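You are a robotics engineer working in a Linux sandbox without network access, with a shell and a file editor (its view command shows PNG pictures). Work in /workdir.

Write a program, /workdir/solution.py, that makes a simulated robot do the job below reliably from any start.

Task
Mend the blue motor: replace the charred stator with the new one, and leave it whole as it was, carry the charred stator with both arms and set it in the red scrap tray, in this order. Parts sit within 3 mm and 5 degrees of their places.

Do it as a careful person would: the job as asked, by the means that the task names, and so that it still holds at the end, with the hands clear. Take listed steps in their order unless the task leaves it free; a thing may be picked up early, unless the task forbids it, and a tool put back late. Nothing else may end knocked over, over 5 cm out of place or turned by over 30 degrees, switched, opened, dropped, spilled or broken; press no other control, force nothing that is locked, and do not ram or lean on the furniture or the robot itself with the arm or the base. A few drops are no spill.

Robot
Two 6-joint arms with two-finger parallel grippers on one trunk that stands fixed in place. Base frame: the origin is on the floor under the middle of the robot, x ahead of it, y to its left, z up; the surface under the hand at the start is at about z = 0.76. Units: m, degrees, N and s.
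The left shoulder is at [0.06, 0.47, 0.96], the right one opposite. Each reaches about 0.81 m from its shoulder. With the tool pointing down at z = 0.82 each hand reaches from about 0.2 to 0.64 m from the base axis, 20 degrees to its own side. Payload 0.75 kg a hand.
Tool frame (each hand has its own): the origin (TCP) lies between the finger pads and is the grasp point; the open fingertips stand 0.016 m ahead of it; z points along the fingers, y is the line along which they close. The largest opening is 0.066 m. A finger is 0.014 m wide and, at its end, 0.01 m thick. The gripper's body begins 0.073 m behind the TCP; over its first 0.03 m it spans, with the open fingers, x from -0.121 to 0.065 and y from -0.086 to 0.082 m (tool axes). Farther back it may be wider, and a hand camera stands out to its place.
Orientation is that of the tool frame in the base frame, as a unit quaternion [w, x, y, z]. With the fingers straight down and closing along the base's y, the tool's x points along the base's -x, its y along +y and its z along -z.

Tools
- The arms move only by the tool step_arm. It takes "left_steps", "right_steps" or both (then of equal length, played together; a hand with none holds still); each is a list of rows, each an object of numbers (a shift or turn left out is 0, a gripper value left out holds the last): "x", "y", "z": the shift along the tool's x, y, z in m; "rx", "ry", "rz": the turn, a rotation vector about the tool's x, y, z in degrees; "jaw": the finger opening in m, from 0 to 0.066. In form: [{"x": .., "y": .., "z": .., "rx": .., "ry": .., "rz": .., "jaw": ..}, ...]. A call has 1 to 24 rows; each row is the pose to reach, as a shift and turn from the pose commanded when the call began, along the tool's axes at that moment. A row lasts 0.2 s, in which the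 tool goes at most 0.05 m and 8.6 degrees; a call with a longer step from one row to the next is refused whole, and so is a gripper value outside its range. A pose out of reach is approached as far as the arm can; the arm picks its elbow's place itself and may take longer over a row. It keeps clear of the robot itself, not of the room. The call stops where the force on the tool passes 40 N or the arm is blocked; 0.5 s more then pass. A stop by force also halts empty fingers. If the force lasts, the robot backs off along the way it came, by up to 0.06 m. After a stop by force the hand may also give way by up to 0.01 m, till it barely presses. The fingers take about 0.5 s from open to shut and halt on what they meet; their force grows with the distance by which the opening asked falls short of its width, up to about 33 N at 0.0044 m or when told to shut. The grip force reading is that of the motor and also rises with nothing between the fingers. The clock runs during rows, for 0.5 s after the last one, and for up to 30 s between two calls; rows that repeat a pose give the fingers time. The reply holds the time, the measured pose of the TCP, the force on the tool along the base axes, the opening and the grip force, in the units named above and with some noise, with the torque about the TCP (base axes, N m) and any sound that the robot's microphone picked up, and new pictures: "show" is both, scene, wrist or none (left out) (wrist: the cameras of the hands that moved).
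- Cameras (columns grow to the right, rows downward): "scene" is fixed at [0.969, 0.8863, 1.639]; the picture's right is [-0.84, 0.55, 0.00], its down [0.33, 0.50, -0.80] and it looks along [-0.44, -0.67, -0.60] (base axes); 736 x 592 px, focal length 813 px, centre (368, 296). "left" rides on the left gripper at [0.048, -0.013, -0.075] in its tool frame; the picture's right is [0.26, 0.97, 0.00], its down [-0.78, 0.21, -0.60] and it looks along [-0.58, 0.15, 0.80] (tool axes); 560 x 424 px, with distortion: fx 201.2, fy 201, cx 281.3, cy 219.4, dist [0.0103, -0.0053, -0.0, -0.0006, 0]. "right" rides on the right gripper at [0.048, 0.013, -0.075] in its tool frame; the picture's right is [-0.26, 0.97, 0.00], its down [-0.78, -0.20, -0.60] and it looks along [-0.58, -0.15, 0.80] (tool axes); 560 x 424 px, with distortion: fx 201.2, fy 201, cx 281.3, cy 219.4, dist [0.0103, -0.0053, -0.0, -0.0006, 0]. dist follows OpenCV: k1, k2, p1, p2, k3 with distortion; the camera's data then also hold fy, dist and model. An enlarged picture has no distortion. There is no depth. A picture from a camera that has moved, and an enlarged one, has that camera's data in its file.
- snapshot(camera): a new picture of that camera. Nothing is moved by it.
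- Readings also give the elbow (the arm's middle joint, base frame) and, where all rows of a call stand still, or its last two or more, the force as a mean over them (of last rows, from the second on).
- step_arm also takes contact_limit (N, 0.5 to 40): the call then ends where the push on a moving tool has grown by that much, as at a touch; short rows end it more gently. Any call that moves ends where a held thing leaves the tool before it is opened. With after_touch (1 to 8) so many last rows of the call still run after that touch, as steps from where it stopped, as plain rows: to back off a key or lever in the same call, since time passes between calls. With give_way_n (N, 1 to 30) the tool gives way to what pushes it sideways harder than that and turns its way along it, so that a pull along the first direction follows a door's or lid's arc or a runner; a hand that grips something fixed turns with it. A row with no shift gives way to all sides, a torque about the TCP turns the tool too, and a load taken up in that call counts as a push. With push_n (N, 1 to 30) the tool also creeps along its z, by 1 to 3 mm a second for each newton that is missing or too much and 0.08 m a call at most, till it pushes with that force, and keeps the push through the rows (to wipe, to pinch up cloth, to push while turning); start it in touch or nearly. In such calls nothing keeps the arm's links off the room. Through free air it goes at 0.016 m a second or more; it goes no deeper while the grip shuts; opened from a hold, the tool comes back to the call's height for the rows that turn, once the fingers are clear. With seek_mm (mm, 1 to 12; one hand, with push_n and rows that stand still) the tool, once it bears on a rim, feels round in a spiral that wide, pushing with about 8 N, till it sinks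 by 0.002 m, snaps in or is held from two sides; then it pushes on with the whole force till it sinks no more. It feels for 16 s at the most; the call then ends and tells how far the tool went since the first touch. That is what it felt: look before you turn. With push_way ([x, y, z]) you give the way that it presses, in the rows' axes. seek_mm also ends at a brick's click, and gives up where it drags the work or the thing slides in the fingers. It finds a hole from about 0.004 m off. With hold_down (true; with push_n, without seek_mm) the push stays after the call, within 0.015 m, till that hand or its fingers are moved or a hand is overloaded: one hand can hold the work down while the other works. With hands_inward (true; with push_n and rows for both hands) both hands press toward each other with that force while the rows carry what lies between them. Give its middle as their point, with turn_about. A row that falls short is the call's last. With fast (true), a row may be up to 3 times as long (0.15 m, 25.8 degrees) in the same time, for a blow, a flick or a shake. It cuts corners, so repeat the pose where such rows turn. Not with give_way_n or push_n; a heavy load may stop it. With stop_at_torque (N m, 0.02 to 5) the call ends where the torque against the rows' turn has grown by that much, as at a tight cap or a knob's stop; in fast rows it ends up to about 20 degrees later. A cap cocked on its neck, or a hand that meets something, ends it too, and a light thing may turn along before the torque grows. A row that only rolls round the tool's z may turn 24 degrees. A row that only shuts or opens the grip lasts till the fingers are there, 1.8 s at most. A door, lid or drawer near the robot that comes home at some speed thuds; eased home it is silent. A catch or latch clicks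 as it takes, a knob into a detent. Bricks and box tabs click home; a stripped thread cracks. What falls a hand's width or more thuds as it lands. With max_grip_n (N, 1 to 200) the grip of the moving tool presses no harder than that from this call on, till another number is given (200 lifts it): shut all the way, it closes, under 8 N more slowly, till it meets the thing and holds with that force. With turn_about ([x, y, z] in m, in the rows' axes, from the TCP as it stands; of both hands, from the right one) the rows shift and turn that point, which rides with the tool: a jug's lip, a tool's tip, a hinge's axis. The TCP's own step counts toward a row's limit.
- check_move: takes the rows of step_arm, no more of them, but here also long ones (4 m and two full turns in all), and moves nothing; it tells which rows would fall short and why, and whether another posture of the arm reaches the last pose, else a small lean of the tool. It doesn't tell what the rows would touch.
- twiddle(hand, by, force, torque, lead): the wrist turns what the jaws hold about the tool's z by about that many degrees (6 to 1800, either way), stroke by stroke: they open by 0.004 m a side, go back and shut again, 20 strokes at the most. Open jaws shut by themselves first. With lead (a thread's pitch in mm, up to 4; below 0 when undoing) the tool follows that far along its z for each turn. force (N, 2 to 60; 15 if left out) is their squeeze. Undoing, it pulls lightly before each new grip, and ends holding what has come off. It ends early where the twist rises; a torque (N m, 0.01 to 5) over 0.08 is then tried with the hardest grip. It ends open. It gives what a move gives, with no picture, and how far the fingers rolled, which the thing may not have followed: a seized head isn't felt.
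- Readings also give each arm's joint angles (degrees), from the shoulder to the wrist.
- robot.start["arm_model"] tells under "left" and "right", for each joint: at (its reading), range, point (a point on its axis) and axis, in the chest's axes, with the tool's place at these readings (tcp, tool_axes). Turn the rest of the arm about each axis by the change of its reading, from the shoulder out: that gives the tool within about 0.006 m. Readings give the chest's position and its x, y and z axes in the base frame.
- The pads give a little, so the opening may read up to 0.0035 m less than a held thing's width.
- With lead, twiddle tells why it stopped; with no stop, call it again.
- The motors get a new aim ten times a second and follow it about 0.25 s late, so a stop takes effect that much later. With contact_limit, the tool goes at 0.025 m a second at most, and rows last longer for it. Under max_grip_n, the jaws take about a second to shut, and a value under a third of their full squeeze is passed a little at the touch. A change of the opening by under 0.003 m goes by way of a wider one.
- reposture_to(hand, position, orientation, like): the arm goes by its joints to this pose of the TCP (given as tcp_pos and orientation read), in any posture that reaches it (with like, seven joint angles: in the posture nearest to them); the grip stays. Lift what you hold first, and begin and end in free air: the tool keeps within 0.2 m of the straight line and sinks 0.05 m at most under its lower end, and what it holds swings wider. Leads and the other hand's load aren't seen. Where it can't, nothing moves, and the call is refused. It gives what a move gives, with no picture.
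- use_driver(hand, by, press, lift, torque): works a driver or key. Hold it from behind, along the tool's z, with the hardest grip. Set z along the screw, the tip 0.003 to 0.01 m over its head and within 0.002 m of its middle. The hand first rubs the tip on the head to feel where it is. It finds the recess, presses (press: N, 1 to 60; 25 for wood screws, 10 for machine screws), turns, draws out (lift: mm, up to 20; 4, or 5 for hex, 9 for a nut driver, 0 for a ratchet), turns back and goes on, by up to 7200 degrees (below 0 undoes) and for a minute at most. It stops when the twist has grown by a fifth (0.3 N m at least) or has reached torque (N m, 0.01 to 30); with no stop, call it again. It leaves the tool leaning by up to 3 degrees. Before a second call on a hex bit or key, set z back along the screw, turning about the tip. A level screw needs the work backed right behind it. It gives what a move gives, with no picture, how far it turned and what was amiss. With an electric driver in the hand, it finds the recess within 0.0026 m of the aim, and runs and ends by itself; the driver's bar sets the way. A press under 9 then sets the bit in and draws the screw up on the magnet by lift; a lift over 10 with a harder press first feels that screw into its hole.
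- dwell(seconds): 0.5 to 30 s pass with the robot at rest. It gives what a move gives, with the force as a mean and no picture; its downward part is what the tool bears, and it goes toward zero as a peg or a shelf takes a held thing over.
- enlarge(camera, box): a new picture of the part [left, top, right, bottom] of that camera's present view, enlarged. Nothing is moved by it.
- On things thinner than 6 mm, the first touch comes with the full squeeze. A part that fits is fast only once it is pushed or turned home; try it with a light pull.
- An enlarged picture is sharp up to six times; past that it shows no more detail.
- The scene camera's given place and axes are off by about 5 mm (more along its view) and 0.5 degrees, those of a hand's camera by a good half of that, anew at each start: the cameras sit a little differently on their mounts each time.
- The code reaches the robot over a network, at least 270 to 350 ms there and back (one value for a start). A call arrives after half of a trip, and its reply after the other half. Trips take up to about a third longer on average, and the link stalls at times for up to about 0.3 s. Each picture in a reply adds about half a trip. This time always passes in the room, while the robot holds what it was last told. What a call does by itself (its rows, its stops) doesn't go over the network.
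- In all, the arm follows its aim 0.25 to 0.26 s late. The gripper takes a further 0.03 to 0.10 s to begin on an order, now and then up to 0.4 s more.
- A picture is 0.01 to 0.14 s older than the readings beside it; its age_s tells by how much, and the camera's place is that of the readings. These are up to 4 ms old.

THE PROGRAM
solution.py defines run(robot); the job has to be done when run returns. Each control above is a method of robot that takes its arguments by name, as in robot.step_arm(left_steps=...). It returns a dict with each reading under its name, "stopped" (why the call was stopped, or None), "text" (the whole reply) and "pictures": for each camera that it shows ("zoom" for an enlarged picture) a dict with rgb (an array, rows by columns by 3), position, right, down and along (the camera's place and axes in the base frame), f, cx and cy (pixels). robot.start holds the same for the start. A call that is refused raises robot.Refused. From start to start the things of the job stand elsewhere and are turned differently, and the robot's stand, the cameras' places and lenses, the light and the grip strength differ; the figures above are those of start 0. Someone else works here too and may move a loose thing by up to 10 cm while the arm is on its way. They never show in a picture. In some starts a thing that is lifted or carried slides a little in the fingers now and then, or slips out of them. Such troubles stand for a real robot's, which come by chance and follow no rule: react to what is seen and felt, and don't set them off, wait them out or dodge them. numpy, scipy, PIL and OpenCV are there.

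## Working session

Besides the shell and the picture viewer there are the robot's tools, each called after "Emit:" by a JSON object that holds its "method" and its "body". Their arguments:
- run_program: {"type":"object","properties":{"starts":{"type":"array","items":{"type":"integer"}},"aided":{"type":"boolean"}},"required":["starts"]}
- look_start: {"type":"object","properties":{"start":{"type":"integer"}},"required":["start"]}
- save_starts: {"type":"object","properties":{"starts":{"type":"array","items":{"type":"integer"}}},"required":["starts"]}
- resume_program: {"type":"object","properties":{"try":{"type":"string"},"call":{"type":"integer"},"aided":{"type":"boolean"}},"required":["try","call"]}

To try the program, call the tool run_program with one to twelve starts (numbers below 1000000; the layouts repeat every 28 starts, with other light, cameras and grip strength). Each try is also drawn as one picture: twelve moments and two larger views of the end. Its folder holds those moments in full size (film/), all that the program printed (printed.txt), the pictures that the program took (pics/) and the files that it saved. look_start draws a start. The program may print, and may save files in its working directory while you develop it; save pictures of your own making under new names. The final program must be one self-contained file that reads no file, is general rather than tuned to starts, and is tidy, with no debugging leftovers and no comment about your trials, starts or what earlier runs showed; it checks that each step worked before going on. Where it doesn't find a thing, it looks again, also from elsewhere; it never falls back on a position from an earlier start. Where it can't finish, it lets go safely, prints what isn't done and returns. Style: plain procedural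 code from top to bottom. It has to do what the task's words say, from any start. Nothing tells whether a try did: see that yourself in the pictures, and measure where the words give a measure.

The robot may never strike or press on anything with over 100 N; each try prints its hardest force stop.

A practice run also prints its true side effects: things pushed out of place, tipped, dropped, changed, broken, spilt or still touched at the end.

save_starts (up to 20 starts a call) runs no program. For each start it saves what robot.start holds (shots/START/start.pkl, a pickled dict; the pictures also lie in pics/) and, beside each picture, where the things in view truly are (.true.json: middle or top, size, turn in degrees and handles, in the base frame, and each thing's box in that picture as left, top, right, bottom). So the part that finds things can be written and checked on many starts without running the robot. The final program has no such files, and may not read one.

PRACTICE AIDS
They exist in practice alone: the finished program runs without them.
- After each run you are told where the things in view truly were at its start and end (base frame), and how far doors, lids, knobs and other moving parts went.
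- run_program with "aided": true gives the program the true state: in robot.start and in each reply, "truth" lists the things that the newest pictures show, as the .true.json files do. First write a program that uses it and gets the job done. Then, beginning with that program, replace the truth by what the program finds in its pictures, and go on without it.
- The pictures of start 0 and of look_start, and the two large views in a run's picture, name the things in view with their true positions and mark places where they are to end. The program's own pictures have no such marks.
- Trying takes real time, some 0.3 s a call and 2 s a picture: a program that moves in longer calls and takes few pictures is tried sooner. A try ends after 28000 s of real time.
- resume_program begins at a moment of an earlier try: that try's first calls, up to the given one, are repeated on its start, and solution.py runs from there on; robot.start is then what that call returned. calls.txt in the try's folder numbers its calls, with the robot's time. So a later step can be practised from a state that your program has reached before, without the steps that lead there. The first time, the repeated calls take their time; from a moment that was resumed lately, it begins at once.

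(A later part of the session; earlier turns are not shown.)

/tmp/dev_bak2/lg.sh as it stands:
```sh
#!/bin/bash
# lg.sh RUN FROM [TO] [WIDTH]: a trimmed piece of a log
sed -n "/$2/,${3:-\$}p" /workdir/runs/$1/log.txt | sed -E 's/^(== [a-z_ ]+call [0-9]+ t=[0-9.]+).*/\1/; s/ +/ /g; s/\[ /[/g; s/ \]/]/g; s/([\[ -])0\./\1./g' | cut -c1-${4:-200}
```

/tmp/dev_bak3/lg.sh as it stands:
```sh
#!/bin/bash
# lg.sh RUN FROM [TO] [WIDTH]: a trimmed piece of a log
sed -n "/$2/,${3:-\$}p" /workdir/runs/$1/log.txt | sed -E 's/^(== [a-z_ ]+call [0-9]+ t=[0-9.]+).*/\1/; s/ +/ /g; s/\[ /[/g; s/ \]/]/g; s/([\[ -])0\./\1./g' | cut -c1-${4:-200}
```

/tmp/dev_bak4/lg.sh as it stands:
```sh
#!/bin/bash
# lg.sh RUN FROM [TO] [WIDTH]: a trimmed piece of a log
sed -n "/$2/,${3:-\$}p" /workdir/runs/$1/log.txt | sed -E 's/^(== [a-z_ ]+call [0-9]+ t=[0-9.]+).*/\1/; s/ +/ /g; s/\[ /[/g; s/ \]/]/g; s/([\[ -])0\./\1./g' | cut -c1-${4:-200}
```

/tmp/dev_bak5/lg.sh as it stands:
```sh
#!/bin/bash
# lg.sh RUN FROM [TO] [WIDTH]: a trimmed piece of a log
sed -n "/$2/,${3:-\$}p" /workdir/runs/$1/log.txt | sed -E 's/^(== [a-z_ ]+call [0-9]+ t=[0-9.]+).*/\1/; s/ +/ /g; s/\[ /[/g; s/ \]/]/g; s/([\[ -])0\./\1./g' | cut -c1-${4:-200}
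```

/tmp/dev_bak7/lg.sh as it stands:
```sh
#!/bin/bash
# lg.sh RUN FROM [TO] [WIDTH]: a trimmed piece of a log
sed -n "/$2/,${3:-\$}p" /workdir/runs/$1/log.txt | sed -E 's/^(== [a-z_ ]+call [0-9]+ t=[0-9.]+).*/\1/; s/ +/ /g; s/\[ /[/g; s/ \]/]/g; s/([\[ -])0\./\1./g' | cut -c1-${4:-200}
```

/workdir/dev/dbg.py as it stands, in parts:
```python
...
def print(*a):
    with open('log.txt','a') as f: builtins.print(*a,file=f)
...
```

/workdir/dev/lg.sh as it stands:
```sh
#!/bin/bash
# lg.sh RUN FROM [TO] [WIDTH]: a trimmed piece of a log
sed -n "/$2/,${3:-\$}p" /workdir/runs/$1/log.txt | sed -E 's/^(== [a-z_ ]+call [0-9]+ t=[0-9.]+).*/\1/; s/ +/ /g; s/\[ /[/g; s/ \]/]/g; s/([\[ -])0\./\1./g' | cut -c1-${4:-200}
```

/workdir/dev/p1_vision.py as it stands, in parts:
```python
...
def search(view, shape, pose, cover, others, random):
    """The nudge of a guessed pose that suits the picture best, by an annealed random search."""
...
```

```bash
cd /workdir; dev/lg.sh 052_start128 "== close_motor call 258" "/== put_in_new call 383/" 170 | grep -vE "fingers |^down" | awk 'NR<=90'
```

```text
== close_motor call 258 t=441.3
 V 53 c261 scene cover 1.26 [.6028 -.3607 .7567] lean [.1 -.2]
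 FOUND cover [.604 -.3571 .76] y-108.0 t0.2 T top [.598 -.357 .76] y-109 t0
 V 54 c262 scene housing 1.26 [.5239 -.123 .7592] lean [.1 -.1]
 FOUND housing [.5243 -.1223 .76] y-105.5 t0.1 T bott [.521 -.116 .76] y-106 t0
 V 55 c263 scene stator 1.24 [.5252 -.121 .7667] lean [.1 -.1]
 FOUND new stator [.5244 -.1225 .765] y-105.7 t0.1 T new [.521 -.116 .7645] y-106 t0
 V 56 c266 hand cover 1.12 [.5963 -.3595 .7619] lean [.3 .1]
 V 57 c268 hand cover 1.15 [.5994 -.3584 .7628] lean [-.6 -.7]
 V 58 c270 hand cover 1.13 [.5983 -.3617 .7627] lean [-.2 -.2]
hub r t=470.1 p=[.6032 -.3617 .8088] a=[-21 -6 -14] F=[-1 0 16] o=0.0427 lag=[-4 -1 -8] w=37 31.1
 V 59 c276 scene cover 1.10 [.6062 -.3598 .7569] lean [.2 -.3]
 FOUND gripped cover [.6074 -.3563 .76] y-108.0 t0.3 T top [.602 -.356 .76] y-109 t0
== cover gripped call 276 t=470.1
 g 277 [.5921 -.3588 .7728] r F[4 0 -9] lag[11 2 30] o42.5 T top [.586 -.36 .772] y-108 t1 | bott [.521 -.116 .76] y-106 t0
 g 278 [.6038 -.3575 .7905] r F[5 2 -7] lag[10 2 30] o42.5 T top [.6 -.358 .79] y-108 t2 | bott [.521 -.116 .76] y-106 t0
 g 279 [.607 -.3563 .8067] r F[2 0 -9] lag[10 2 32] o42.5 T top [.603 -.356 .806] y-108 t3 | bott [.521 -.116 .76] y-106 t0
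 g 280 [.6085 -.3561 .8232] r F[1 0 -8] lag[8 1 32] o42.5 T top [.605 -.356 .823] y-109 t3 | bott [.521 -.116 .76] y-106 t0
 g 281 [.6081 -.3554 .8391] r F[3 1 -8] lag[8 1 32] o42.5 T top [.604 -.356 .839] y-108 t3 | bott [.521 -.116 .76] y-106 t0
 g 282 [.609 -.3556 .8553] r F[4 1 -8] lag[7 0 32] o42.5 T top [.605 -.357 .855] y-108 t3 | bott [.521 -.116 .76] y-106 t0
 g 283 [.609 -.3567 .8711] r F[2 1 -8] lag[5 1 32] o42.5 T top [.605 -.358 .871] y-109 t3 | bott [.521 -.116 .76] y-106 t0
 g 284 [.6083 -.357 .888] r F[2 0 -8] lag[5 1 31] o42.5 T top [.605 -.359 .887] y-109 t3 | bott [.521 -.116 .76] y-106 t0
 g 285 [.609 -.3558 .9041] r F[3 1 -7] lag[4 1 32] o42.5 T top [.605 -.357 .904] y-109 t3 | bott [.521 -.116 .76] y-106 t0
 g 286 [.6084 -.3558 .9209] r F[6 0 -7] lag[3 0 31] o42.5 T top [.605 -.358 .92] y-109 t3 | bott [.521 -.116 .76] y-106 t0
 g 287 [.6073 -.3562 .9275] r F[3 1 -7] lag[4 0 32] o42.5 T top [.604 -.358 .927] y-109 t3 | bott [.521 -.116 .76] y-106 t0
 g 289 [.5244 -.1243 .944] r F[-8 -7 -5] lag[4 2 14] o42.5 T top [.523 -.124 .946] y-106 t6 | bott [.521 -.116 .76] y-106 t0
 g 290 [.5255 -.1203 .9256] r F[1 1 0] lag[3 0 9] o42.5 T top [.523 -.12 .927] y-107 t5 | bott [.521 -.116 .76] y-106 t0
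== cover over call 290 t=502.3
 V 60 c291 scene cover 1.09 [.5289 -.1261 .9264] lean [-3.9 -2.8]
 FOUND cover [.5284 -.127 .9256] y-104.9 t4.8 T top [.523 -.12 .927] y-107 t5
 hub [.5258 -.1289 .9256]
 g 292 [.5249 -.1266 .9214] r F[-9 -8 -6] lag[2 4 13] o42.5 T top [.521 -.119 .922] y-108 t1 | bott [.521 -.116 .76] y-106 t0
 V 61 c293 scene cover 1.13 [.5248 -.1268 .9221] lean [.3 .2]
 FOUND cover [.5244 -.1275 .9214] y-107.0 t0.4 T top [.521 -.119 .923] y-108 t1
 hub [.5246 -.1274 .9214]
 g 294 [.5253 -.1224 .921] r F[-7 -7 -4] lag[1 4 14] o42.5 T top [.521 -.114 .922] y-107 t1 | bott [.521 -.116 .76] y-106 t0
 V 62 c295 scene cover 1.10 [.5257 -.1214 .9218] lean [.1 .]
 FOUND cover [.5252 -.1223 .921] y-106.5 t0.1 T top [.522 -.114 .922] y-107 t1
 hub [.5252 -.1222 .921]
 g 296 [.5248 -.1202 .905] r F[1 1 0] lag[1 2 10] o42.5 T top [.521 -.112 .906] y-106 t1 | bott [.521 -.116 .76] y-106 t0
 g 297 [.5232 -.1213 .8851] r F[-3 -2 0] lag[2 1 10] o42.5 T top [.519 -.113 .886] y-106 t1 | bott [.521 -.116 .76] y-106 t0
 g 298 [.5234 -.1214 .8798] r F[1 1 0] lag[3 1 9] o42.5 T top [.519 -.112 .881] y-106 t1 | bott [.521 -.116 .76] y-106 t0
 g 299 [.5237 -.1213 .8735] r F[1 0 0] lag[3 0 9] o42.5 T top [.52 -.112 .875] y-106 t1 | bott [.521 -.116 .76] y-106 t0
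 g 300 [.5247 -.1219 .87] r F[0 1 3] lag[3 0 7] o42.5 T top [.521 -.113 .871] y-106 t1 | bott [.521 -.116 .76] y-106 t0
 g 301 [.5262 -.121 .8698] r F[4 3 11] lag[1 -1 1] o42.5 T top [.522 -.112 .871] y-106 t1 | bott [.521 -.116 .76] y-106 t0
 g 302 [.526 -.1211 .8698] r F[2 2 12] lag[0 -2 -5] o42.5 T top [.522 -.112 .871] y-105 t1 | bott [.521 -.116 .76] y-106 t0
left over .07379999999999998
 g 303 [.5228 -.1261 .8661] r F[-8 -7 -3] lag[3 3 13] o42.5 T top [.518 -.118 .867] y-106 t3 | bott [.521 -.116 .76] y-106 t0
 g 304 [.524 -.1246 .868] r F[0 0 -6] lag[4 5 28] o42.5 T top [.519 -.117 .869] y-106 t2 | bott [.521 -.116 .76] y-106 t0
 g 305 [.5256 -.1211 .8804] r F[7 6 -6] lag[4 4 32] o42.5 T top [.522 -.112 .881] y-106 t1 | bott [.521 -.116 .76] y-106 t0
 V 63 c306 scene cover 1.15 [.5256 -.1195 .8816] lean [.4 .1]
 FOUND cover [.5249 -.1206 .8804] y-105.5 t0.4 T top [.522 -.112 .882] y-106 t1
 hub [.5252 -.1206 .8804]
 g 307 [.5256 -.1203 .8826] r F[12 9 -3] lag[3 1 30] o42.5 T top [.522 -.112 .884] y-106 t1 | bott [.521 -.116 .76] y-106 t0
 V 64 c308 scene cover 1.14 [.5263 -.1189 .8837] lean [-.4 -.3]
 FOUND cover [.5257 -.1199 .8826] y-105.0 t0.5 T top [.522 -.112 .884] y-106 t1
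 hub [.5255 -.1201 .8826]
 g 309 [.5248 -.1223 .8824] r F[3 3 -6] lag[3 1 30] o42.5 T top [.521 -.114 .884] y-106 t1 | bott [.521 -.116 .76] y-106 t0
 V 65 c310 scene cover 1.13 [.5254 -.1217 .8837] lean [-.1 .2]
 FOUND cover [.5246 -.1229 .8824] y-105.5 t0.3 T top [.521 -.114 .884] y-106 t1
 hub [.5246 -.1228 .8824]
 g 311 [.5241 -.1228 .8798] r F[10 8 -2] lag[3 1 26] o42.5 T top [.521 -.114 .881] y-106 t1 | bott [.521 -.116 .76] y-106 t0
 g 312 [.5243 -.1225 .8772] r F[8 6 -2] lag[3 1 23] o42.5 T top [.521 -.114 .878] y-106 t1 | bott [.521 -.116 .76] y-106 t0
 g 313 [.5233 -.1222 .8748] r F[-2 -2 -4] lag[4 1 19] o42.5 T top [.52 -.113 .876] y-106 t1 | bott [.521 -.116 .76] y-106 t0
 g 314 [.5234 -.1222 .8749] r F[0 -1 -2] lag[5 1 13] o42.5 T top [.52 -.113 .876] y-106 t0 | bott [.521 -.116 .76] y-106 t0
 g 315 [.5247 -.1232 .869] r F[-8 -5 -3] lag[4 2 13] o42.5 T top [.521 -.114 .87] y-106 t0 | bott [.521 -.116 .76] y-106 t0
 g 316 [.5263 -.1227 .8673] r F[-1 -2 -1] lag[2 2 9] o42.5 T top [.523 -.114 .868] y-106 t1 | bott [.521 -.116 .76] y-106 t0
 g 317 [.526 -.1235 .8625] r F[0 -1 0] lag[1 3 8] o42.5 T top [.522 -.115 .864] y-106 t1 | bott [.521 -.116 .76] y-106 t0
 g 318 [.5282 -.1211 .8538] r F[4 2 8] lag[-2 1 0] o42.5 T top [.525 -.112 .855] y-106 t1 | bott [.521 -.116 .76] y-106 t0
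 g 319 [.5296 -.1198 .8537] r F[2 0 18] lag[-6 -1 -15] o42.5 T top [.526 -.11 .855] y-106 t0 | bott [.521 -.116 .76] y-106 t0
 V 66 c320 scene cover 1.14 [.529 -.117 .8552] lean [.6 -.2]
 FOUND cover [.5282 -.1184 .8537] y-105.5 t0.6 T top [.526 -.11 .855] y-106 t0
 hub [.5286 -.1186 .8537]
 g 321 [.5249 -.1225 .8529] r F[4 2 17] lag[-7 -1 -15] o42.5 T top [.522 -.114 .854] y-105 t0 | bott [.521 -.116 .76] y-106 t0
 V 67 c322 scene cover 1.15 [.5258 -.1208 .8545] lean [.2 -.1]
 FOUND cover [.525 -.1223 .8529] y-105.0 t0.2 T top [.522 -.114 .854] y-105 t0
 hub [.5251 -.1223 .8529]
 g 323 [.5268 -.1215 .8527] r F[2 0 24] lag[-9 -2 -24] o42.5 T top [.524 -.113 .855] y-105 t1 | bott [.521 -.116 .76] y-106 t0
left over .05669999999999997
 g 324 [.5233 -.1236 .8527] r F[-2 -2 13] lag[-5 0 -10] o42.5 T top [.52 -.116 .854] y-105 t2 | bott [.521 -.116 .76] y-106 t0
 g 325 [.5202 -.1253 .8472] r F[-1 -2 -2] lag[0 3 9] o42.5 T top [.517 -.118 .849] y-106 t4 | bott [.521 -.116 .76] y-106 t0
 g 326 [.5224 -.1235 .8481] r F[11 8 -5] lag[3 4 28] o42.5 T top [.519 -.116 .849] y-106 t3 | bott [.521 -.116 .76] y-106 t0
 g 327 [.5247 -.1225 .8606] r F[6 6 -6] lag[4 4 34] o42.5 T top [.522 -.115 .862] y-106 t2 | bott [.521 -.116 .76] y-106 t0
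 g 328 [.5258 -.1208 .8679] r F[7 6 -6] lag[4 3 33] o42.5 T top [.523 -.113 .869] y-105 t1 | bott [.521 -.116 .76] y-106 t0
 V 68 c329 scene cover 1.14 [.527 -.1199 .8694] lean [.4 .1]
 FOUND cover [.5262 -.1214 .8679] y-105.0 t0.4 T top [.523 -.113 .87] y-105 t1
 hub [.5265 -.1213 .8679]
 g 330 [.5272 -.1221 .8711] r F[12 9 -3] lag[1 3 29] o42.5 T top [.524 -.114 .873] y-106 t1 | bott [.521 -.116 .76] y-106 t0
 V 69 c331 scene cover 1.09 [.5279 -.1204 .8723] lean [-.1 -.3]
 FOUND cover [.5272 -.1215 .8711] y-105.0 t0.3 T top [.524 -.114 .872] y-106 t1
```

```bash
cd /workdir; cat > dev/bias.py <<'E'
import glob,re,sys,numpy as np
np.set_printoptions(precision=1,suppress=True)
V=lambda s:np.array(s.split(),float)
A=[]
for r in sorted(sum((glob.glob(f'runs/{p}_*') for p in sys.argv[1:]),[])):
    L=open(r+'/log.txt').read().split('\n');on=False;out=[];lo=[]
    for i,l in enumerate(L):
        m=re.search(r'FOUND new stator \[(.*?)\].* T new +\[(.*?)\]',l)
        if m and not on: st,tst=V(m[1]),V(m[2]);zs=V(re.search(r'\[(.*?)\]',L[i-1])[1])[2]
        if l.startswith('== cover over'): on=True
        elif l.startswith('=='): on=False
        if l.startswith('left over'): lo.append(l[10:15])
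        m=re.search(r'FOUND cover \[(.*?)\] y.* t([\d.]+) T top +\[(.*?)\]',l)
        if on and m and float(m[2])<1.6:
            c,t=V(m[1]),V(m[3]);zf=V(re.search(r'\[(.*?)\]',L[i-1])[1])[2]
            out.append(np.r_[c[2]*1000,((t-tst)-(c-st))[:2]*1000,(t[2]-c[2])*1000,(t[2]-zf)*1000,(tst[2]-zs)*1000])
    if out:
        o=np.array(out);hi=o[o[:,0]>860];lw=o[o[:,0]<840]
        print(r[5:],'hi',hi[:,1:].mean(0) if len(hi) else '','lo',lw[:,1:4].mean(0) if len(lw) else '',' '.join(lo[:5]))
        if len(hi): A.append(hi[:,1:].mean(0))
print(np.mean(A,0),np.std(A,0))
E
python3 dev/bias.py 049 052
```

```text
049_start100 hi [ 0.  -1.   1.5 -1.9 -0.6] lo [-0.2 -0.7  0.6] -0.00
049_start101 hi [ 0.3 -0.3 -0.5 -1.8 -0.3] lo [ 0.6  0.3 -0.6] -0.00
049_start102 hi [-0.6 -1.6 -1.1 -3.1 -0.9] lo [-0.3 -0.1 -1. ] 0.0
049_start103 hi [-1.1 -2.5 -2.6 -0.2 -1.8] lo [-1.1 -1.7 -2.5] 0.079 -0.00
049_start105 hi [-0.9  0.1 -1.1 -1.8 -0.8] lo [ 0.   0.2 -1.1] 9.999
049_start106 hi [ 1.7  0.3  0.5 -0.3  0.3] lo [0.8 1.9 0.1] -0.00
049_start107 hi [ 1.5  0.   0.7 -1.1 -0.7] lo [ 1.  -0.4  0.4] -0.00
049_start108 hi [-0.2  0.7 -0.1  0.6 -0.8] lo [-0.3 -1.3 -1.6] 0.073 0.000
049_start109 hi [ 1.2 -1.7 -1.2 -2.2 -1.7] lo [ 0.4 -0.6 -1.1] 0.000
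049_start110 hi [-8.1  4.4 -5.3 -1.2 -0.2] lo [-0.2  0.1 -0.5] 0.093 0.094 0.082 -0.00
049_start24 hi [-3.3 -3.5 -2.9 -1.  -0.7] lo [-1.  -1.5 -1.3] 0.077 -0.00
052_start103 hi [ 1.  -0.2  0.4 -0.  -0.9] lo [-0.1 -0.7 -0.9] -0.00
052_start104 hi [ 1.5  1.3  0.9  0.3 -0.4] lo [1.8 0.7 0.6] 0.057 -0.00
052_start108 hi [ 0.8  2.3  1.7  0.5 -1.4] lo [0.9 0.9 0.6] 0.073 0.056 0.057 0.056 -0.00
052_start109 hi [ 0.1 -1.6 -0.9 -2.3 -0.5] lo [-0.2 -0.8 -1.1] -1.11
052_start111 hi [-0.1  0.7 -0.1 -0.7 -1.1] lo [-0.1  0.  -0.7] -9.99
052_start113 hi [-1.6 -1.  -1.  -3.  -0.4] lo [-2.  -0.3 -1.7] 0.000
052_start114 hi [-2.1 -0.8 -1.5 -2.1 -1.3] lo [-0.7 -1.2 -1.5] -0.00
052_start116 hi [ 0.5 -0.1 -0.1 -0.5 -0.3] lo [ 0.4 -0.2  0.5] -0.00
052_start118 hi [ 0.2 -0.4  0.1 -0.4  0.1] lo [ 0.1  0.4 -0.3] -0.00
052_start119 hi [ 0.9 -0.9 -0.  -0.3 -0.9] lo [ 0.5 -0.1 -0.6] -0.00
052_start122 hi [-1.5 -1.9 -0.6 -0.6 -0.4] lo [-0.8 -0.9 -0.7] 3.091
052_start128 hi [ 0.2  2.1  1.6  0.2 -2. ] lo [ 0.2  0.2 -0.2] 0.073 0.056 0.057 0.056 0.073
[-0.4 -0.2 -0.5 -1.  -0.8] [2.  1.7 1.6 1.1 0.6]
```

```bash
cd /workdir; grep -n "doesn't come up" runs/052_start128/log.txt; n=$(grep -n "doesn't come up" runs/052_start128/log.txt | cut -d: -f1); sed -n "$((n-24)),$((n+12))p" runs/052_start128/log.txt | sed -E 's/ +/ /g; s/\[ /[/g; s/ \]/]/g; s/([\[ -])0\./\1./g' | cut -c1-150; echo ======; dev/lg.sh 052_start109 "== close_motor call 260" "/== close_motor call 275/" 170 | grep -vE "fingers |^down"
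```

```text
705:Trouble: the cover doesn't come up
 FOUND cover [.5303 -.1173 .8538] y-105.5 t1.5 T top [.527 -.109 .855] y-106 t2
 hub [.5294 -.1178 .8538]
 g 605 [.5273 -.1197 .8534] r F[-4 -5 20] lag[-7 0 -19] o42.5 T top [.524 -.111 .855] y-106 t1 | bott [.523 -.114 .76] y-106 t0
 V 129 c606 scene cover 1.16 [.5274 -.1187 .8547] lean [-. -.1]
 FOUND cover [.5267 -.1199 .8534] y-105.5 t0.1 T top [.524 -.112 .855] y-106 t1
 hub [.5267 -.12 .8534]
 g 607 [.5274 -.1194 .8532] r F[-5 -4 26] lag[-9 -2 -29] o42.5 T top [.525 -.111 .855] y-106 t1 | bott [.523 -.114 .76] y-106 t0
left over .05720933552986962
 g 608 [.5251 -.1209 .853] r F[-2 -3 16] lag[-6 0 -15] o42.5 T top [.523 -.113 .854] y-106 t2 | bott [.523 -.114 .76] y-106 t0
 g 609 [.5207 -.1237 .8427] r F[0 0 -1] lag[0 3 10] o42.5 T top [.518 -.117 .844] y-106 t4 | bott [.523 -.114 .76] y-106 t0
 g 610 [.5216 -.1233 .8442] r F[8 6 -7] lag[3 6 33] o42.5 T top [.519 -.116 .845] y-106 t3 | bott [.523 -.114 .76] y-106 t0
 g 611 [.5257 -.1196 .8549] r F[12 9 -7] lag[3 5 37] o42.5 T top [.523 -.112 .856] y-106 t1 | bott [.523 -.114 .76] y-106 t0
 g 612 [.5232 -.1212 .8551] r F[1 1 -18] lag[7 7 48] o42.5 T top [.521 -.114 .856] y-106 t2 | bott [.523 -.114 .76] y-106 t0
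 g 613 [.527 -.1182 .8555] r F[14 11 -12] lag[6 5 48] o42.5 T top [.525 -.11 .857] y-107 t1 | bott [.523 -.114 .76] y-106 t0
 g 614 [.5261 -.1175 .8552] r F[11 8 -15] lag[7 4 48] o42.5 T top [.524 -.109 .857] y-106 t1 | bott [.523 -.114 .76] y-106 t0
 g 615 [.5257 -.1175 .8553] r F[8 8 -16] lag[9 2 48] o42.5 T top [.524 -.11 .857] y-106 t1 | bott [.523 -.114 .76] y-106 t0
 g 616 [.5258 -.1187 .8555] r F[5 5 -17] lag[10 2 48] o42.5 T top [.524 -.111 .857] y-106 t1 | bott [.523 -.114 .76] y-106 t0
 g 617 [.5255 -.1196 .8555] r F[3 2 -16] lag[11 2 48] o42.5 T top [.524 -.112 .857] y-106 t1 | bott [.523 -.114 .76] y-106 t0
 g 618 [.5262 -.1199 .856] r F[2 2 -16] lag[12 3 48] o42.5 T top [.525 -.112 .857] y-106 t1 | bott [.523 -.114 .76] y-106 t0
 g 619 [.5273 -.119 .8578] r F[-4 -2 -18] lag[12 2 46] o42.5 T top [.526 -.111 .859] y-106 t1 | bott [.523 -.114 .76] y-106 t0
 g 620 [.5273 -.1191 .8582] r F[-2 0 -17] lag[12 2 48] o42.5 T top [.526 -.111 .859] y-106 t1 | bott [.523 -.114 .76] y-106 t0
 g 621 [.5272 -.1192 .8586] r F[0 1 -16] lag[12 2 48] o42.5 T top [.526 -.111 .86] y-106 t1 | bott [.523 -.114 .76] y-106 t0
 g 622 [.5273 -.1193 .8589] r F[-1 0 -16] lag[12 2 48] o42.5 T top [.526 -.112 .86] y-106 t1 | bott [.523 -.114 .76] y-106 t0
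 g 623 [.5272 -.1199 .8599] r F[-2 -1 -18] lag[12 3 47] o42.5 T top [.526 -.112 .861] y-106 t1 | bott [.523 -.114 .76] y-106 t0
Trouble: the cover doesn't come up
 g 624 [.5281 -.1201 .862] r F[-4 -2 -17] lag[11 3 46] o42.5 T top [.527 -.112 .863] y-106 t1 | bott [.523 -.114 .76] y-106 t0
 g 625 [.5279 -.1198 .8624] r F[3 2 -16] lag[11 3 48] o42.5 T top [.526 -.112 .864] y-106 t0 | bott [.523 -.115 .76] y-106 t0
 g 626 [.528 -.1211 .8625] r F[0 0 -18] lag[10 4 48] o42.5 T top [.526 -.114 .864] y-106 t1 | bott [.523 -.115 .76] y-106 t0
 g 627 [.5303 -.1201 .8639] r F[12 9 -15] lag[7 4 47] o42.5 T top [.529 -.112 .865] y-106 t1 | bott [.523 -.115 .76] y-106 t0
 g 628 [.5271 -.1208 .863] r F[5 5 -17] lag[8 5 49] o42.5 T top [.526 -.113 .864] y-106 t1 | bott [.523 -.115 .76] y-106 t0
 g 629 [.5271 -.1208 .8632] r F[7 6 -16] lag[8 5 48] o42.5 T top [.526 -.113 .864] y-106 t1 | bott [.523 -.115 .76] y-106 t0
 g 630 [.5285 -.1192 .864] r F[8 7 -15] lag[7 4 47] o42.5 T top [.527 -.111 .865] y-106 t1 | bott [.523 -.115 .76] y-106 t0
 g 631 [.5267 -.1185 .8637] r F[5 5 -16] lag[8 3 48] o42.5 T top [.525 -.111 .865] y-106 t0 | bott [.523 -.115 .76] y-106 t0
 g 632 [.527 -.1207 .8638] r F[1 2 -16] lag[8 4 48] o42.5 T top [.525 -.113 .865] y-107 t1 | bott [.523 -.115 .76] y-106 t0
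 g 633 [.5281 -.1192 .8698] r F[6 4 -7] lag[7 3 42] o42.5 T top [.527 -.111 .871] y-106 t1 | bott [.523 -.115 .76] y-106 t0
 g 634 [.5298 -.1183 .8845] r F[1 0 -7] lag[5 2 33] o42.5 T top [.529 -.11 .886] y-106 t2 | bott [.523 -.114 .76] y-106 t0
 g 635 [.5294 -.1197 .9012] r F[2 0 -7] lag[3 2 31] o42.5 T top [.528 -.112 .903] y-107 t1 | bott [.523 -.114 .76] y-106 t0
======
== close_motor call 260 t=426.9
 V 55 c263 scene cover 1.29 [.5001 -.3739 .7656] lean [-.1 .2]
 FOUND cover [.4978 -.3809 .76] y-73.0 t0.2 T top [.503 -.377 .76] y-72 t0
 V 56 c264 scene housing 1.27 [.4308 -.1425 .7641] lean [-.1 .1]
 FOUND housing [.4287 -.1464 .76] y-73.0 t0.1 T bott [.432 -.144 .76] y-72 t0
 V 57 c265 scene stator 1.26 [.4292 -.145 .7657] lean [-.1 .1]
 FOUND new stator [.4288 -.1457 .765] y-73.2 t0.1 T new [.432 -.144 .7645] y-71 t0
 V 58 c268 hand cover 1.20 [.5028 -.3764 .7634] lean [.2 .6]
 V 59 c270 hand cover 1.24 [.505 -.3764 .7625] lean [-.7 .5]
 V 60 c272 hand cover .45 .44 .46 [.5127 -.326 .7634] lean [-1.4 -5.5]
Trouble: the right hand doesn't see the cover
== close_motor call 275 t=453.3
```

```bash
cd /workdir; dev/lg.sh 052_start116 "== pop" "/== take_out/" 150 | grep -vE "fingers |^down" | grep -v "t0 | bott.*t0$" | head -60; echo =====; dev/lg.sh 052_start119 "heard: pop" "/== take_out/" 150 | grep -vE "fingers |^down" | head -30
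```

```text
== pop call 82 t=123.1
 TEXT 133.5 heard: pop
Trouble: the cover slipped out of the fingers
== open_motor call 94 t=139.9
 V 22 c97 scene cover .86 .86 .86 [.4143 -.1641 .7747] lean [-. -.]
 V 23 c98 scene cover 1.27 [.4344 -.1539 .7978] lean [-. -.]
 FOUND cover [.4324 -.1548 .796] y-93.5 t0.1 T top [.431 -.155 .797] y-94 t0
 V 24 c99 scene motor 1.28 [.4333 -.1544 .7967] lean [. .]
 FOUND motor [.4325 -.1548 .796] y-93.5 t0.0 T top [.431 -.155 .797] y-94 t0
 V 25 c102 hand motor 1.23 [.4268 -.1596 .7981] lean [1. .3]
 V 26 c104 hand motor 1.15 [.431 -.1587 .7976] lean [.1 -.]
 V 27 c106 hand motor .99 1.02 [.432 -.1592 .7973] lean [-.2 .1]
 TEXT 162.5 heard: snap
hub r t=165.4 p=[.4356 -.1561 .8431] a=[-11 0 -1] F=[-3 -3 18] o=0.0424 lag=[-2 -1 -8] w=49 32.3
 V 28 c112 scene motor 1.03 [.4343 -.1539 .7966] lean [-. .]
 FOUND gripped motor [.4337 -.1542 .796] y-94.0 t0.0 T top [.431 -.155 .796] y-94 t0
slide r t=169.9 p=[.4438 -.1485 .8429] a=[-10 0 -1] F=[-13 -11 7] o=0.0424 lag=[4 7 5] w=52 [.448 -.1417 .8432]
slide r t=171.2 p=[.4464 -.1453 .8433] a=[-11 0 0] F=[-11 -10 9] o=0.0424 lag=[5 8 5] w=51 [.448 -.1417 .8432]
slide r t=172.2 p=[.448 -.1439 .843] a=[-11 0 -1] F=[-11 -12 8] o=0.0424 lag=[4 9 5] w=51 [.448 -.1417 .8432]
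== pop call 117 t=173.4
 TEXT 181.9 heard: pop
 g 124 [.4375 -.1489 .8078] r F[-1 0 -9] lag[9 7 28] o42.4 T top [.435 -.151 .807] y-94 t1 | bott [.434 -.152 .76] y-94 t0
 g 125 [.4397 -.1472 .8282] r F[5 4 -8] lag[6 5 26] o42.4 T top [.439 -.148 .828] y-94 t3 | bott [.434 -.152 .76] y-94 t0
 g 126 [.4373 -.1483 .8536] r F[0 0 -9] lag[6 4 28] o42.4 T top [.436 -.15 .853] y-94 t2 | bott [.434 -.152 .76] y-94 t0
 STOP 188.6 stopped in row 9 (right hand): the held thing left the tool; the commanded pose is now the measured one
 g 127 [.4398 -.1469 .9019] r F[0 0 1] lag[0 0 0] o0.0 T top [.434 -.151 .804] y-94 t4 | bott [.434 -.152 .76] y-94 t0
Trouble: the cover slipped out of the fingers
== open_motor call 130 t=194.2
 V 29 c132 scene cover .83 .85 .66 [.4141 -.1597 .7741] lean [-. -.]
 V 30 c133 scene cover .75 .75 .75 [.4422 -.1469 .8075] lean [. .]
 V 31 c135 scene cover .40 .40 .42 [.4127 -.1622 .7636] lean [-. -.]
 V 32 c136 scene cover .40 .36 .39 [.3701 -.1818 .7456] lean [. .]
 V 33 c137 scene cover .72 .71 .70 [.4363 -.15 .8009] lean [. .]
 V 34 c138 scene cover 1.14 [.4381 -.1502 .8064] lean [2.5 2.7]
 V 35 c138 scene cover 1.13 [.438 -.1502 .8063] lean [2.5 2.7]
 V 36 c138 scene cover 1.14 [.438 -.1502 .8063] lean [2.5 2.7]
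 V 37 c138 scene cover .34 [.4678 -.1425 .8269] lean [41.6 -5.2]
 V 38 c138 scene cover .40 .36 .40 [.4438 -.1512 .8469] lean [34.6 23.5]
 V 39 c138 scene cover .34 [.474 -.1284 .8362] lean [53.3 20.8]
 FOUND cover [.4381 -.1502 .8064] y-.1 t3.7 T top [.434 -.151 .804] y-94 t4
rescue 5
 V 40 c141 hand cover 1.25 [.4277 -.156 .8062] lean [4.2 3.4]
 V 41 c143 hand cover 1.28 [.4343 -.1538 .8056] lean [2.5 2.5]
 V 42 c145 hand cover 1.25 [.4345 -.1551 .8048] lean [2.3 2.5]
hub r t=230.1 p=[.437 -.1514 .8503] a=[-1 0 0] F=[-1 0 0] o=0.0421 lag=[2 1 4] w=66 32.1
 g 149 [.4328 -.1552 .82] r F[1 0 -9] lag[7 5 27] o42.1 T top [.429 -.156 .819] y-95 t5 | bott [.429 -.156 .76] y-95 t0
 g 150 [.4352 -.1531 .8432] r F[8 6 -6] lag[5 3 25] o42.1 T top [.432 -.153 .842] y-95 t2 | bott [.429 -.156 .76] y-95 t0
 g 151 [.4317 -.1559 .8574] r F[-1 -2 -18] lag[7 5 34] o42.1 T top [.429 -.156 .856] y-95 t1 | bott [.429 -.156 .76] y-95 t0
 g 152 [.4347 -.1534 .878] r F[0 0 -7] lag[5 3 27] o42.1 T top [.433 -.152 .877] y-95 t4 | bott [.43 -.156 .76] y-95 t0
 g 153 [.4347 -.1546 .9002] r F[1 2 -8] lag[3 3 26] o42.1 T top [.433 -.154 .899] y-95 t4 | bott [.43 -.156 .76] y-95 t0
 g 154 [.434 -.154 .918] r F[0 0 -8] lag[3 2 26] o42.1 T top [.433 -.153 .917] y-95 t3 | bott [.43 -.156 .76] y-95 t0
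 g 155 [.4367 -.1536 .9422] r F[12 10 -1] lag[0 1 22] o42.1 T top [.437 -.151 .941] y-109 t8 | bott [.43 -.156 .76] y-95 t0
 g 156 [.5008 -.3781 .942] r F[5 2 -3] lag[1 0 18] o42.1 T top [.501 -.378 .94] y-109 t7 | bott [.43 -.156 .76] y-95 t0
 g 157 [.5006 -.3799 .8128] r F[3 0 0] lag[3 1 5] o42.1 T top [.501 -.379 .811] y-109 t8 | bott [.43 -.156 .76] y-95 t0
 g 158 [.4971 -.3802 .786] r F[-6 -2 -1] lag[7 2 7] o42.1 T top [.496 -.38 .784] y-109 t6 | bott [.43 -.156 .76] y-95 t0
 g 159 [.5044 -.3783 .7669] r F[3 0 2] lag[3 0 3] o42.1 T top [.503 -.378 .765] y-109 t3 | bott [.43 -.156 .76] y-95 t0
== open_motor call 164 t=267.6
 V 43 c167 scene cover 1.29 [.5037 -.3752 .7606] lean [-.1 -.]
 FOUND cover [.5031 -.3757 .76] y11.9 t0.1 T top [.502 -.378 .76] y-109 t0
 V 44 c168 scene housing 1.24 [.4335 -.154 .761] lean [-.1 -.1]
=====
 TEXT 142.0 heard: pop
 g 97 [.427 -.1434 .8125] r F[-1 0 -10] lag[9 8 29] o42.4 T top [.429 -.15 .812] y-69 t1 | bott [.427 -.152 .76] y-70 t0
 g 98 [.4291 -.1401 .8323] r F[6 7 -6] lag[5 4 22] o42.4 T top [.433 -.145 .832] y-62 t6 | bott [.427 -.152 .76] y-70 t0
 g 99 [.426 -.1456 .8521] r F[1 0 -9] lag[6 6 26] o42.4 T top [.429 -.152 .851] y-73 t5 | bott [.427 -.152 .76] y-70 t0
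 g 100 [.4269 -.1448 .8956] r F[1 1 -8] lag[4 6 27] o42.4 T top [.43 -.151 .895] y-73 t5 | bott [.427 -.152 .76] y-70 t0
 g 101 [.4256 -.1411 .9313] r F[1 3 -9] lag[4 2 26] o42.4 T top [.428 -.146 .931] y-63 t6 | bott [.427 -.152 .76] y-70 t0
 STOP 155.8 stopped in row 23 (right hand): the held thing left the tool; the commanded pose is now the measured one
 TEXT 155.8 heard: thud
 g 102 [.4907 -.3385 .9427] r F[0 0 0] lag[0 0 0] o0.1 T top [.511 -.329 .76] y-52 t0 | bott [.427 -.152 .76] y-70 t0
Trouble: the cover slipped out of the fingers
== open_motor call 102 t=155.8
 V 22 c104 scene cover 1.28 [.5086 -.3211 .7613] lean [-.1 .]
 FOUND cover [.508 -.3223 .76] y-52.0 t0.1 T top [.511 -.329 .76] y-52 t0
 V 23 c105 scene housing 1.18 [.4266 -.1441 .761] lean [-.1 -.]
 FOUND housing [.426 -.1448 .76] y-70.5 t0.1 T bott [.427 -.152 .76] y-70 t0
== take_out_charred call 105 t=157.4
```

```bash
cd /workdir; cat > dev/restyaw.py <<'E'
import glob,re,sys,numpy as np
for r in sorted(sum((glob.glob(f'runs/{p}_*') for p in sys.argv[1:]),[])):
    seq=[];pos=[]
    for l in open(r+'/log.txt'):
        m=re.match(r'== (\w+).*rest \[(.*?)\] y(-?\d+)',l)
        if m:
            if not seq or abs(int(m[3])-seq[-1][1])>2: seq.append((last[:8] if seq else '',int(m[3])))
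            last=m[1];pos.append(np.array(m[2].split(),float));y=int(m[3])
    if seq: print(r[5:],f'{y-seq[0][1]:+d}',f'{np.linalg.norm(pos[-1]-pos[0])*1000:.0f}mm',last,' '.join(f'{a}:{b-seq[0][1]:+d}' for a,b in seq[1:]))
E
python3 dev/restyaw.py 04 052 | grep " end "
```

```text
052_start103 +14 6mm end clear_re:-4 rest_hom:+14
052_start104 +16 9mm end push_res:+3 rest_hom:+19 rest_hom:+16
052_start108 +3 13mm end rest_hom:+3
052_start109 -2 3mm end 
052_start111 +7 13mm end push_res:+5 clear_re:+1 rest_hom:+6
052_start113 +2 15mm end 
052_start114 +8 6mm end rest_hom:+7
052_start116 +1 12mm end rest_hom:+4 rest_hom:+1
052_start118 +9 7mm end push_res:+3 rest_hom:+8
052_start119 +8 4mm end rest_hom:+6
052_start122 +17 0mm end clear_re:+4 rest_hom:+16
052_start128 +7 5mm end push_res:+3 over:+7 clear_re:+3 rest_hom:+8
```

```bash
cd /workdir; python3 dev/restyaw.py 03 04 | cut -c1-150 | tail -50; grep -E "== (rest_home|end)" runs/052_start104/log.txt | cut -c1-330;  dev/lg.sh 052_start104 "== rest_home" "" 150 | grep -vE "fingers " | head -30
```

```text
== rest_home call 493 t=825.2 top  [ 0.568 -0.224  0.796] y-90 t0 | bott [ 0.568 -0.224  0.76 ] y-89 t0 | char [0.552  0.192  0.7635] y-68 t0 | new  [ 0.568  -0.224   0.7645] y-88 t0 | rest [ 0.62  -0.018  0.76 ] y-83 t0 | red  [0.565  0.216  0.7595] y-92 t0
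== rest_home call 511 t=853.9 top  [ 0.568 -0.224  0.796] y-90 t0 | bott [ 0.568 -0.224  0.76 ] y-89 t0 | char [0.552  0.192  0.7635] y-68 t0 | new  [ 0.568  -0.224   0.7645] y-88 t0 | rest [ 0.534 -0.015  0.76 ] y-65 t0 | red  [0.565  0.216  0.7595] y-92 t0
== end call 514 t=859.1 top  [ 0.568 -0.224  0.796] y-90 t0 | bott [ 0.568 -0.224  0.76 ] y-89 t0 | char [0.552  0.192  0.7635] y-68 t0 | new  [ 0.568  -0.224   0.7645] y-88 t0 | rest [ 0.531 -0.019  0.76 ] y-68 t0 | red  [0.565  0.216  0.7595] y-92 t0
== rest_home call 493 t=825.2
 V 105 c494 scene rest 1.36 [.6149 -.0154 .7563] lean [-. -.]
 FOUND rest [.6187 -.0144 .76] y-82.8 t0.1 T rest [.62 -.018 .76] y-83 t0
 V 106 c497 hand rest 1.37 [.618 -.0132 .7584] lean [.2 -.1]
 V 107 c499 hand rest 1.29 [.6185 -.0138 .7591] lean [-.1 -.]
down r t=837.7 p=[.6152 -.017 .8092] a=[-53 -1 0] F=[2 1 4] o=0.0 lag=[-1 3 8] w=10
down r t=838.9 p=[.6114 -.0194 .8007] a=[-53 -1 0] F=[3 2 2] o=0.0 lag=[1 5 10] w=9
down r t=840.1 p=[.6115 -.0176 .7967] a=[-53 -1 -1] F=[-9 -7 6] o=0.0 lag=[2 3 8] w=8
down r t=841.3 p=[.6134 -.0159 .7967] a=[-54 -1 -1] F=[-8 -5 8] o=0.0 lag=[1 1 2] w=8
down r t=842.5 p=[.6146 -.0148 .7965] a=[-54 -1 -1] F=[1 2 7] o=0.0 lag=[-1 -2 -4] w=7
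slide r t=849.1 p=[.5332 -.0319 .7968] a=[-54 -1 0] F=[9 7 2] o=0.0 lag=[-7 5 6] w=-6 [.5274 -.0249 .7965]
slide r t=850.2 p=[.5327 -.0319 .7969] a=[-54 -1 0] F=[7 4 2] o=0.0 lag=[-10 10 6] w=-7 [.5274 -.0249 .7965]
slide r t=851.4 p=[.5322 -.0316 .7969] a=[-54 -1 -1] F=[6 3 3] o=0.0 lag=[-13 15 6] w=-7 [.5274 -.0249 .7965]
slide r t=852.7 p=[.5212 -.02 .7967] a=[-54 -1 0] F=[0 -2 5] o=0.0 lag=[-6 9 6] w=-7 [.5274 -.0249 .7965]
== rest_home call 511 t=853.9
 V 108 c514 scene rest 1.33 [.5264 -.0157 .7561] lean [-. -.]
 FOUND rest [.5309 -.0147 .76] y-67.8 t0.1 T rest [.531 -.019 .76] y-68 t0
== end call 514 t=859.1
The motor is mended and the charred stator is in the tray.
```

```bash
cd /workdir; python3 dev/restyaw.py $(ls runs | cut -c1-3 | sort -u | tail -22 | grep -v 052) | grep -E " end " | cut -c1-150 | tail -70
```

```text
033_start8 -5 44mm end rest_hom:-3
034_start1 +0 6mm end 
034_start11 +6 9mm end push_res:+5
034_start9 +2 8mm end push_res:+6 tray_hom:+2
039_start27 +5 11mm end rest_hom:+4
039_start30 +2 10mm end 
039_start31 -2 7mm end 
039_start40 +3 8mm end rest_hom:+3
039_start43 +5 1mm end push_res:+3
039_start5 -14 15mm end rest_hom:-13
039_start53 -1 11mm end 
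041_start44 +3 8mm end over:+3
042_start33 +0 41mm end 
042_start36 +2 9mm end over:-3 scrap_ch:+0
042_start37 +10 8mm end push_res:+7 rest_hom:+10
042_start38 -2 11mm end 
042_start42 -12 10mm end rest_hom:-11
042_start45 -1 5mm end push_res:+4 gripped:+0
042_start47 +6 6mm end rest_hom:+5
042_start51 +2 11mm end 
042_start71 +3 24mm end push_res:+3
042_start72 +7 76mm end gripped:+4 make_way:+7
042_start76 +6 9mm end push_res:+4
042_start77 -6 9mm end rest_hom:-5
043_start12 +1 8mm end 
043_start18 +1 13mm end 
043_start24 +0 45mm end 
043_start25 -2 9mm end rest_hom:-4
043_start26 -9 6mm end clear_re:+3 rest_hom:-7
043_start28 +4 9mm end clear_re:+3
043_start3 -1 7mm end 
043_start33 +3 8mm end gripped:-3 rest_hom:+3
043_start49 +1 7mm end push_res:-3 rest_hom:+2
043_start71 +4 8mm end push_res:+3
043_start72 +18 17mm end push_res:+5 clear_re:+21 rest_hom:+17
043_start76 +9 4mm end push_res:+3 rest_hom:+8
044_start28 +0 0mm end 
045_start28 +0 0mm end 
046_start28 +0 0mm end 
047_start28 +0 0mm end 
048_start28 +0 0mm end 
049_start100 +3 4mm end clear_re:-7 rest_hom:+5
049_start101 +3 11mm end push_res:+4 clear_re:+0 rest_hom:+3
049_start102 -1 16mm end 
049_start103 +11 11mm end push_res:+3 rest_hom:+10
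049_start104 +4 68mm end push_res:+4
049_start105 +10 2mm end clear_re:+3 rest_hom:+9
049_start106 +2 6mm end 
049_start107 +4 0mm end rest_hom:+3
049_start108 -6 12mm end clear_re:-5
049_start109 +0 15mm end clear_re:-3 rest_hom:+0
049_start110 +3 9mm end rest_hom:+3
049_start24 -5 8mm end clear_re:-3 rest_hom:-6
051_start28 +1 1mm end 
```

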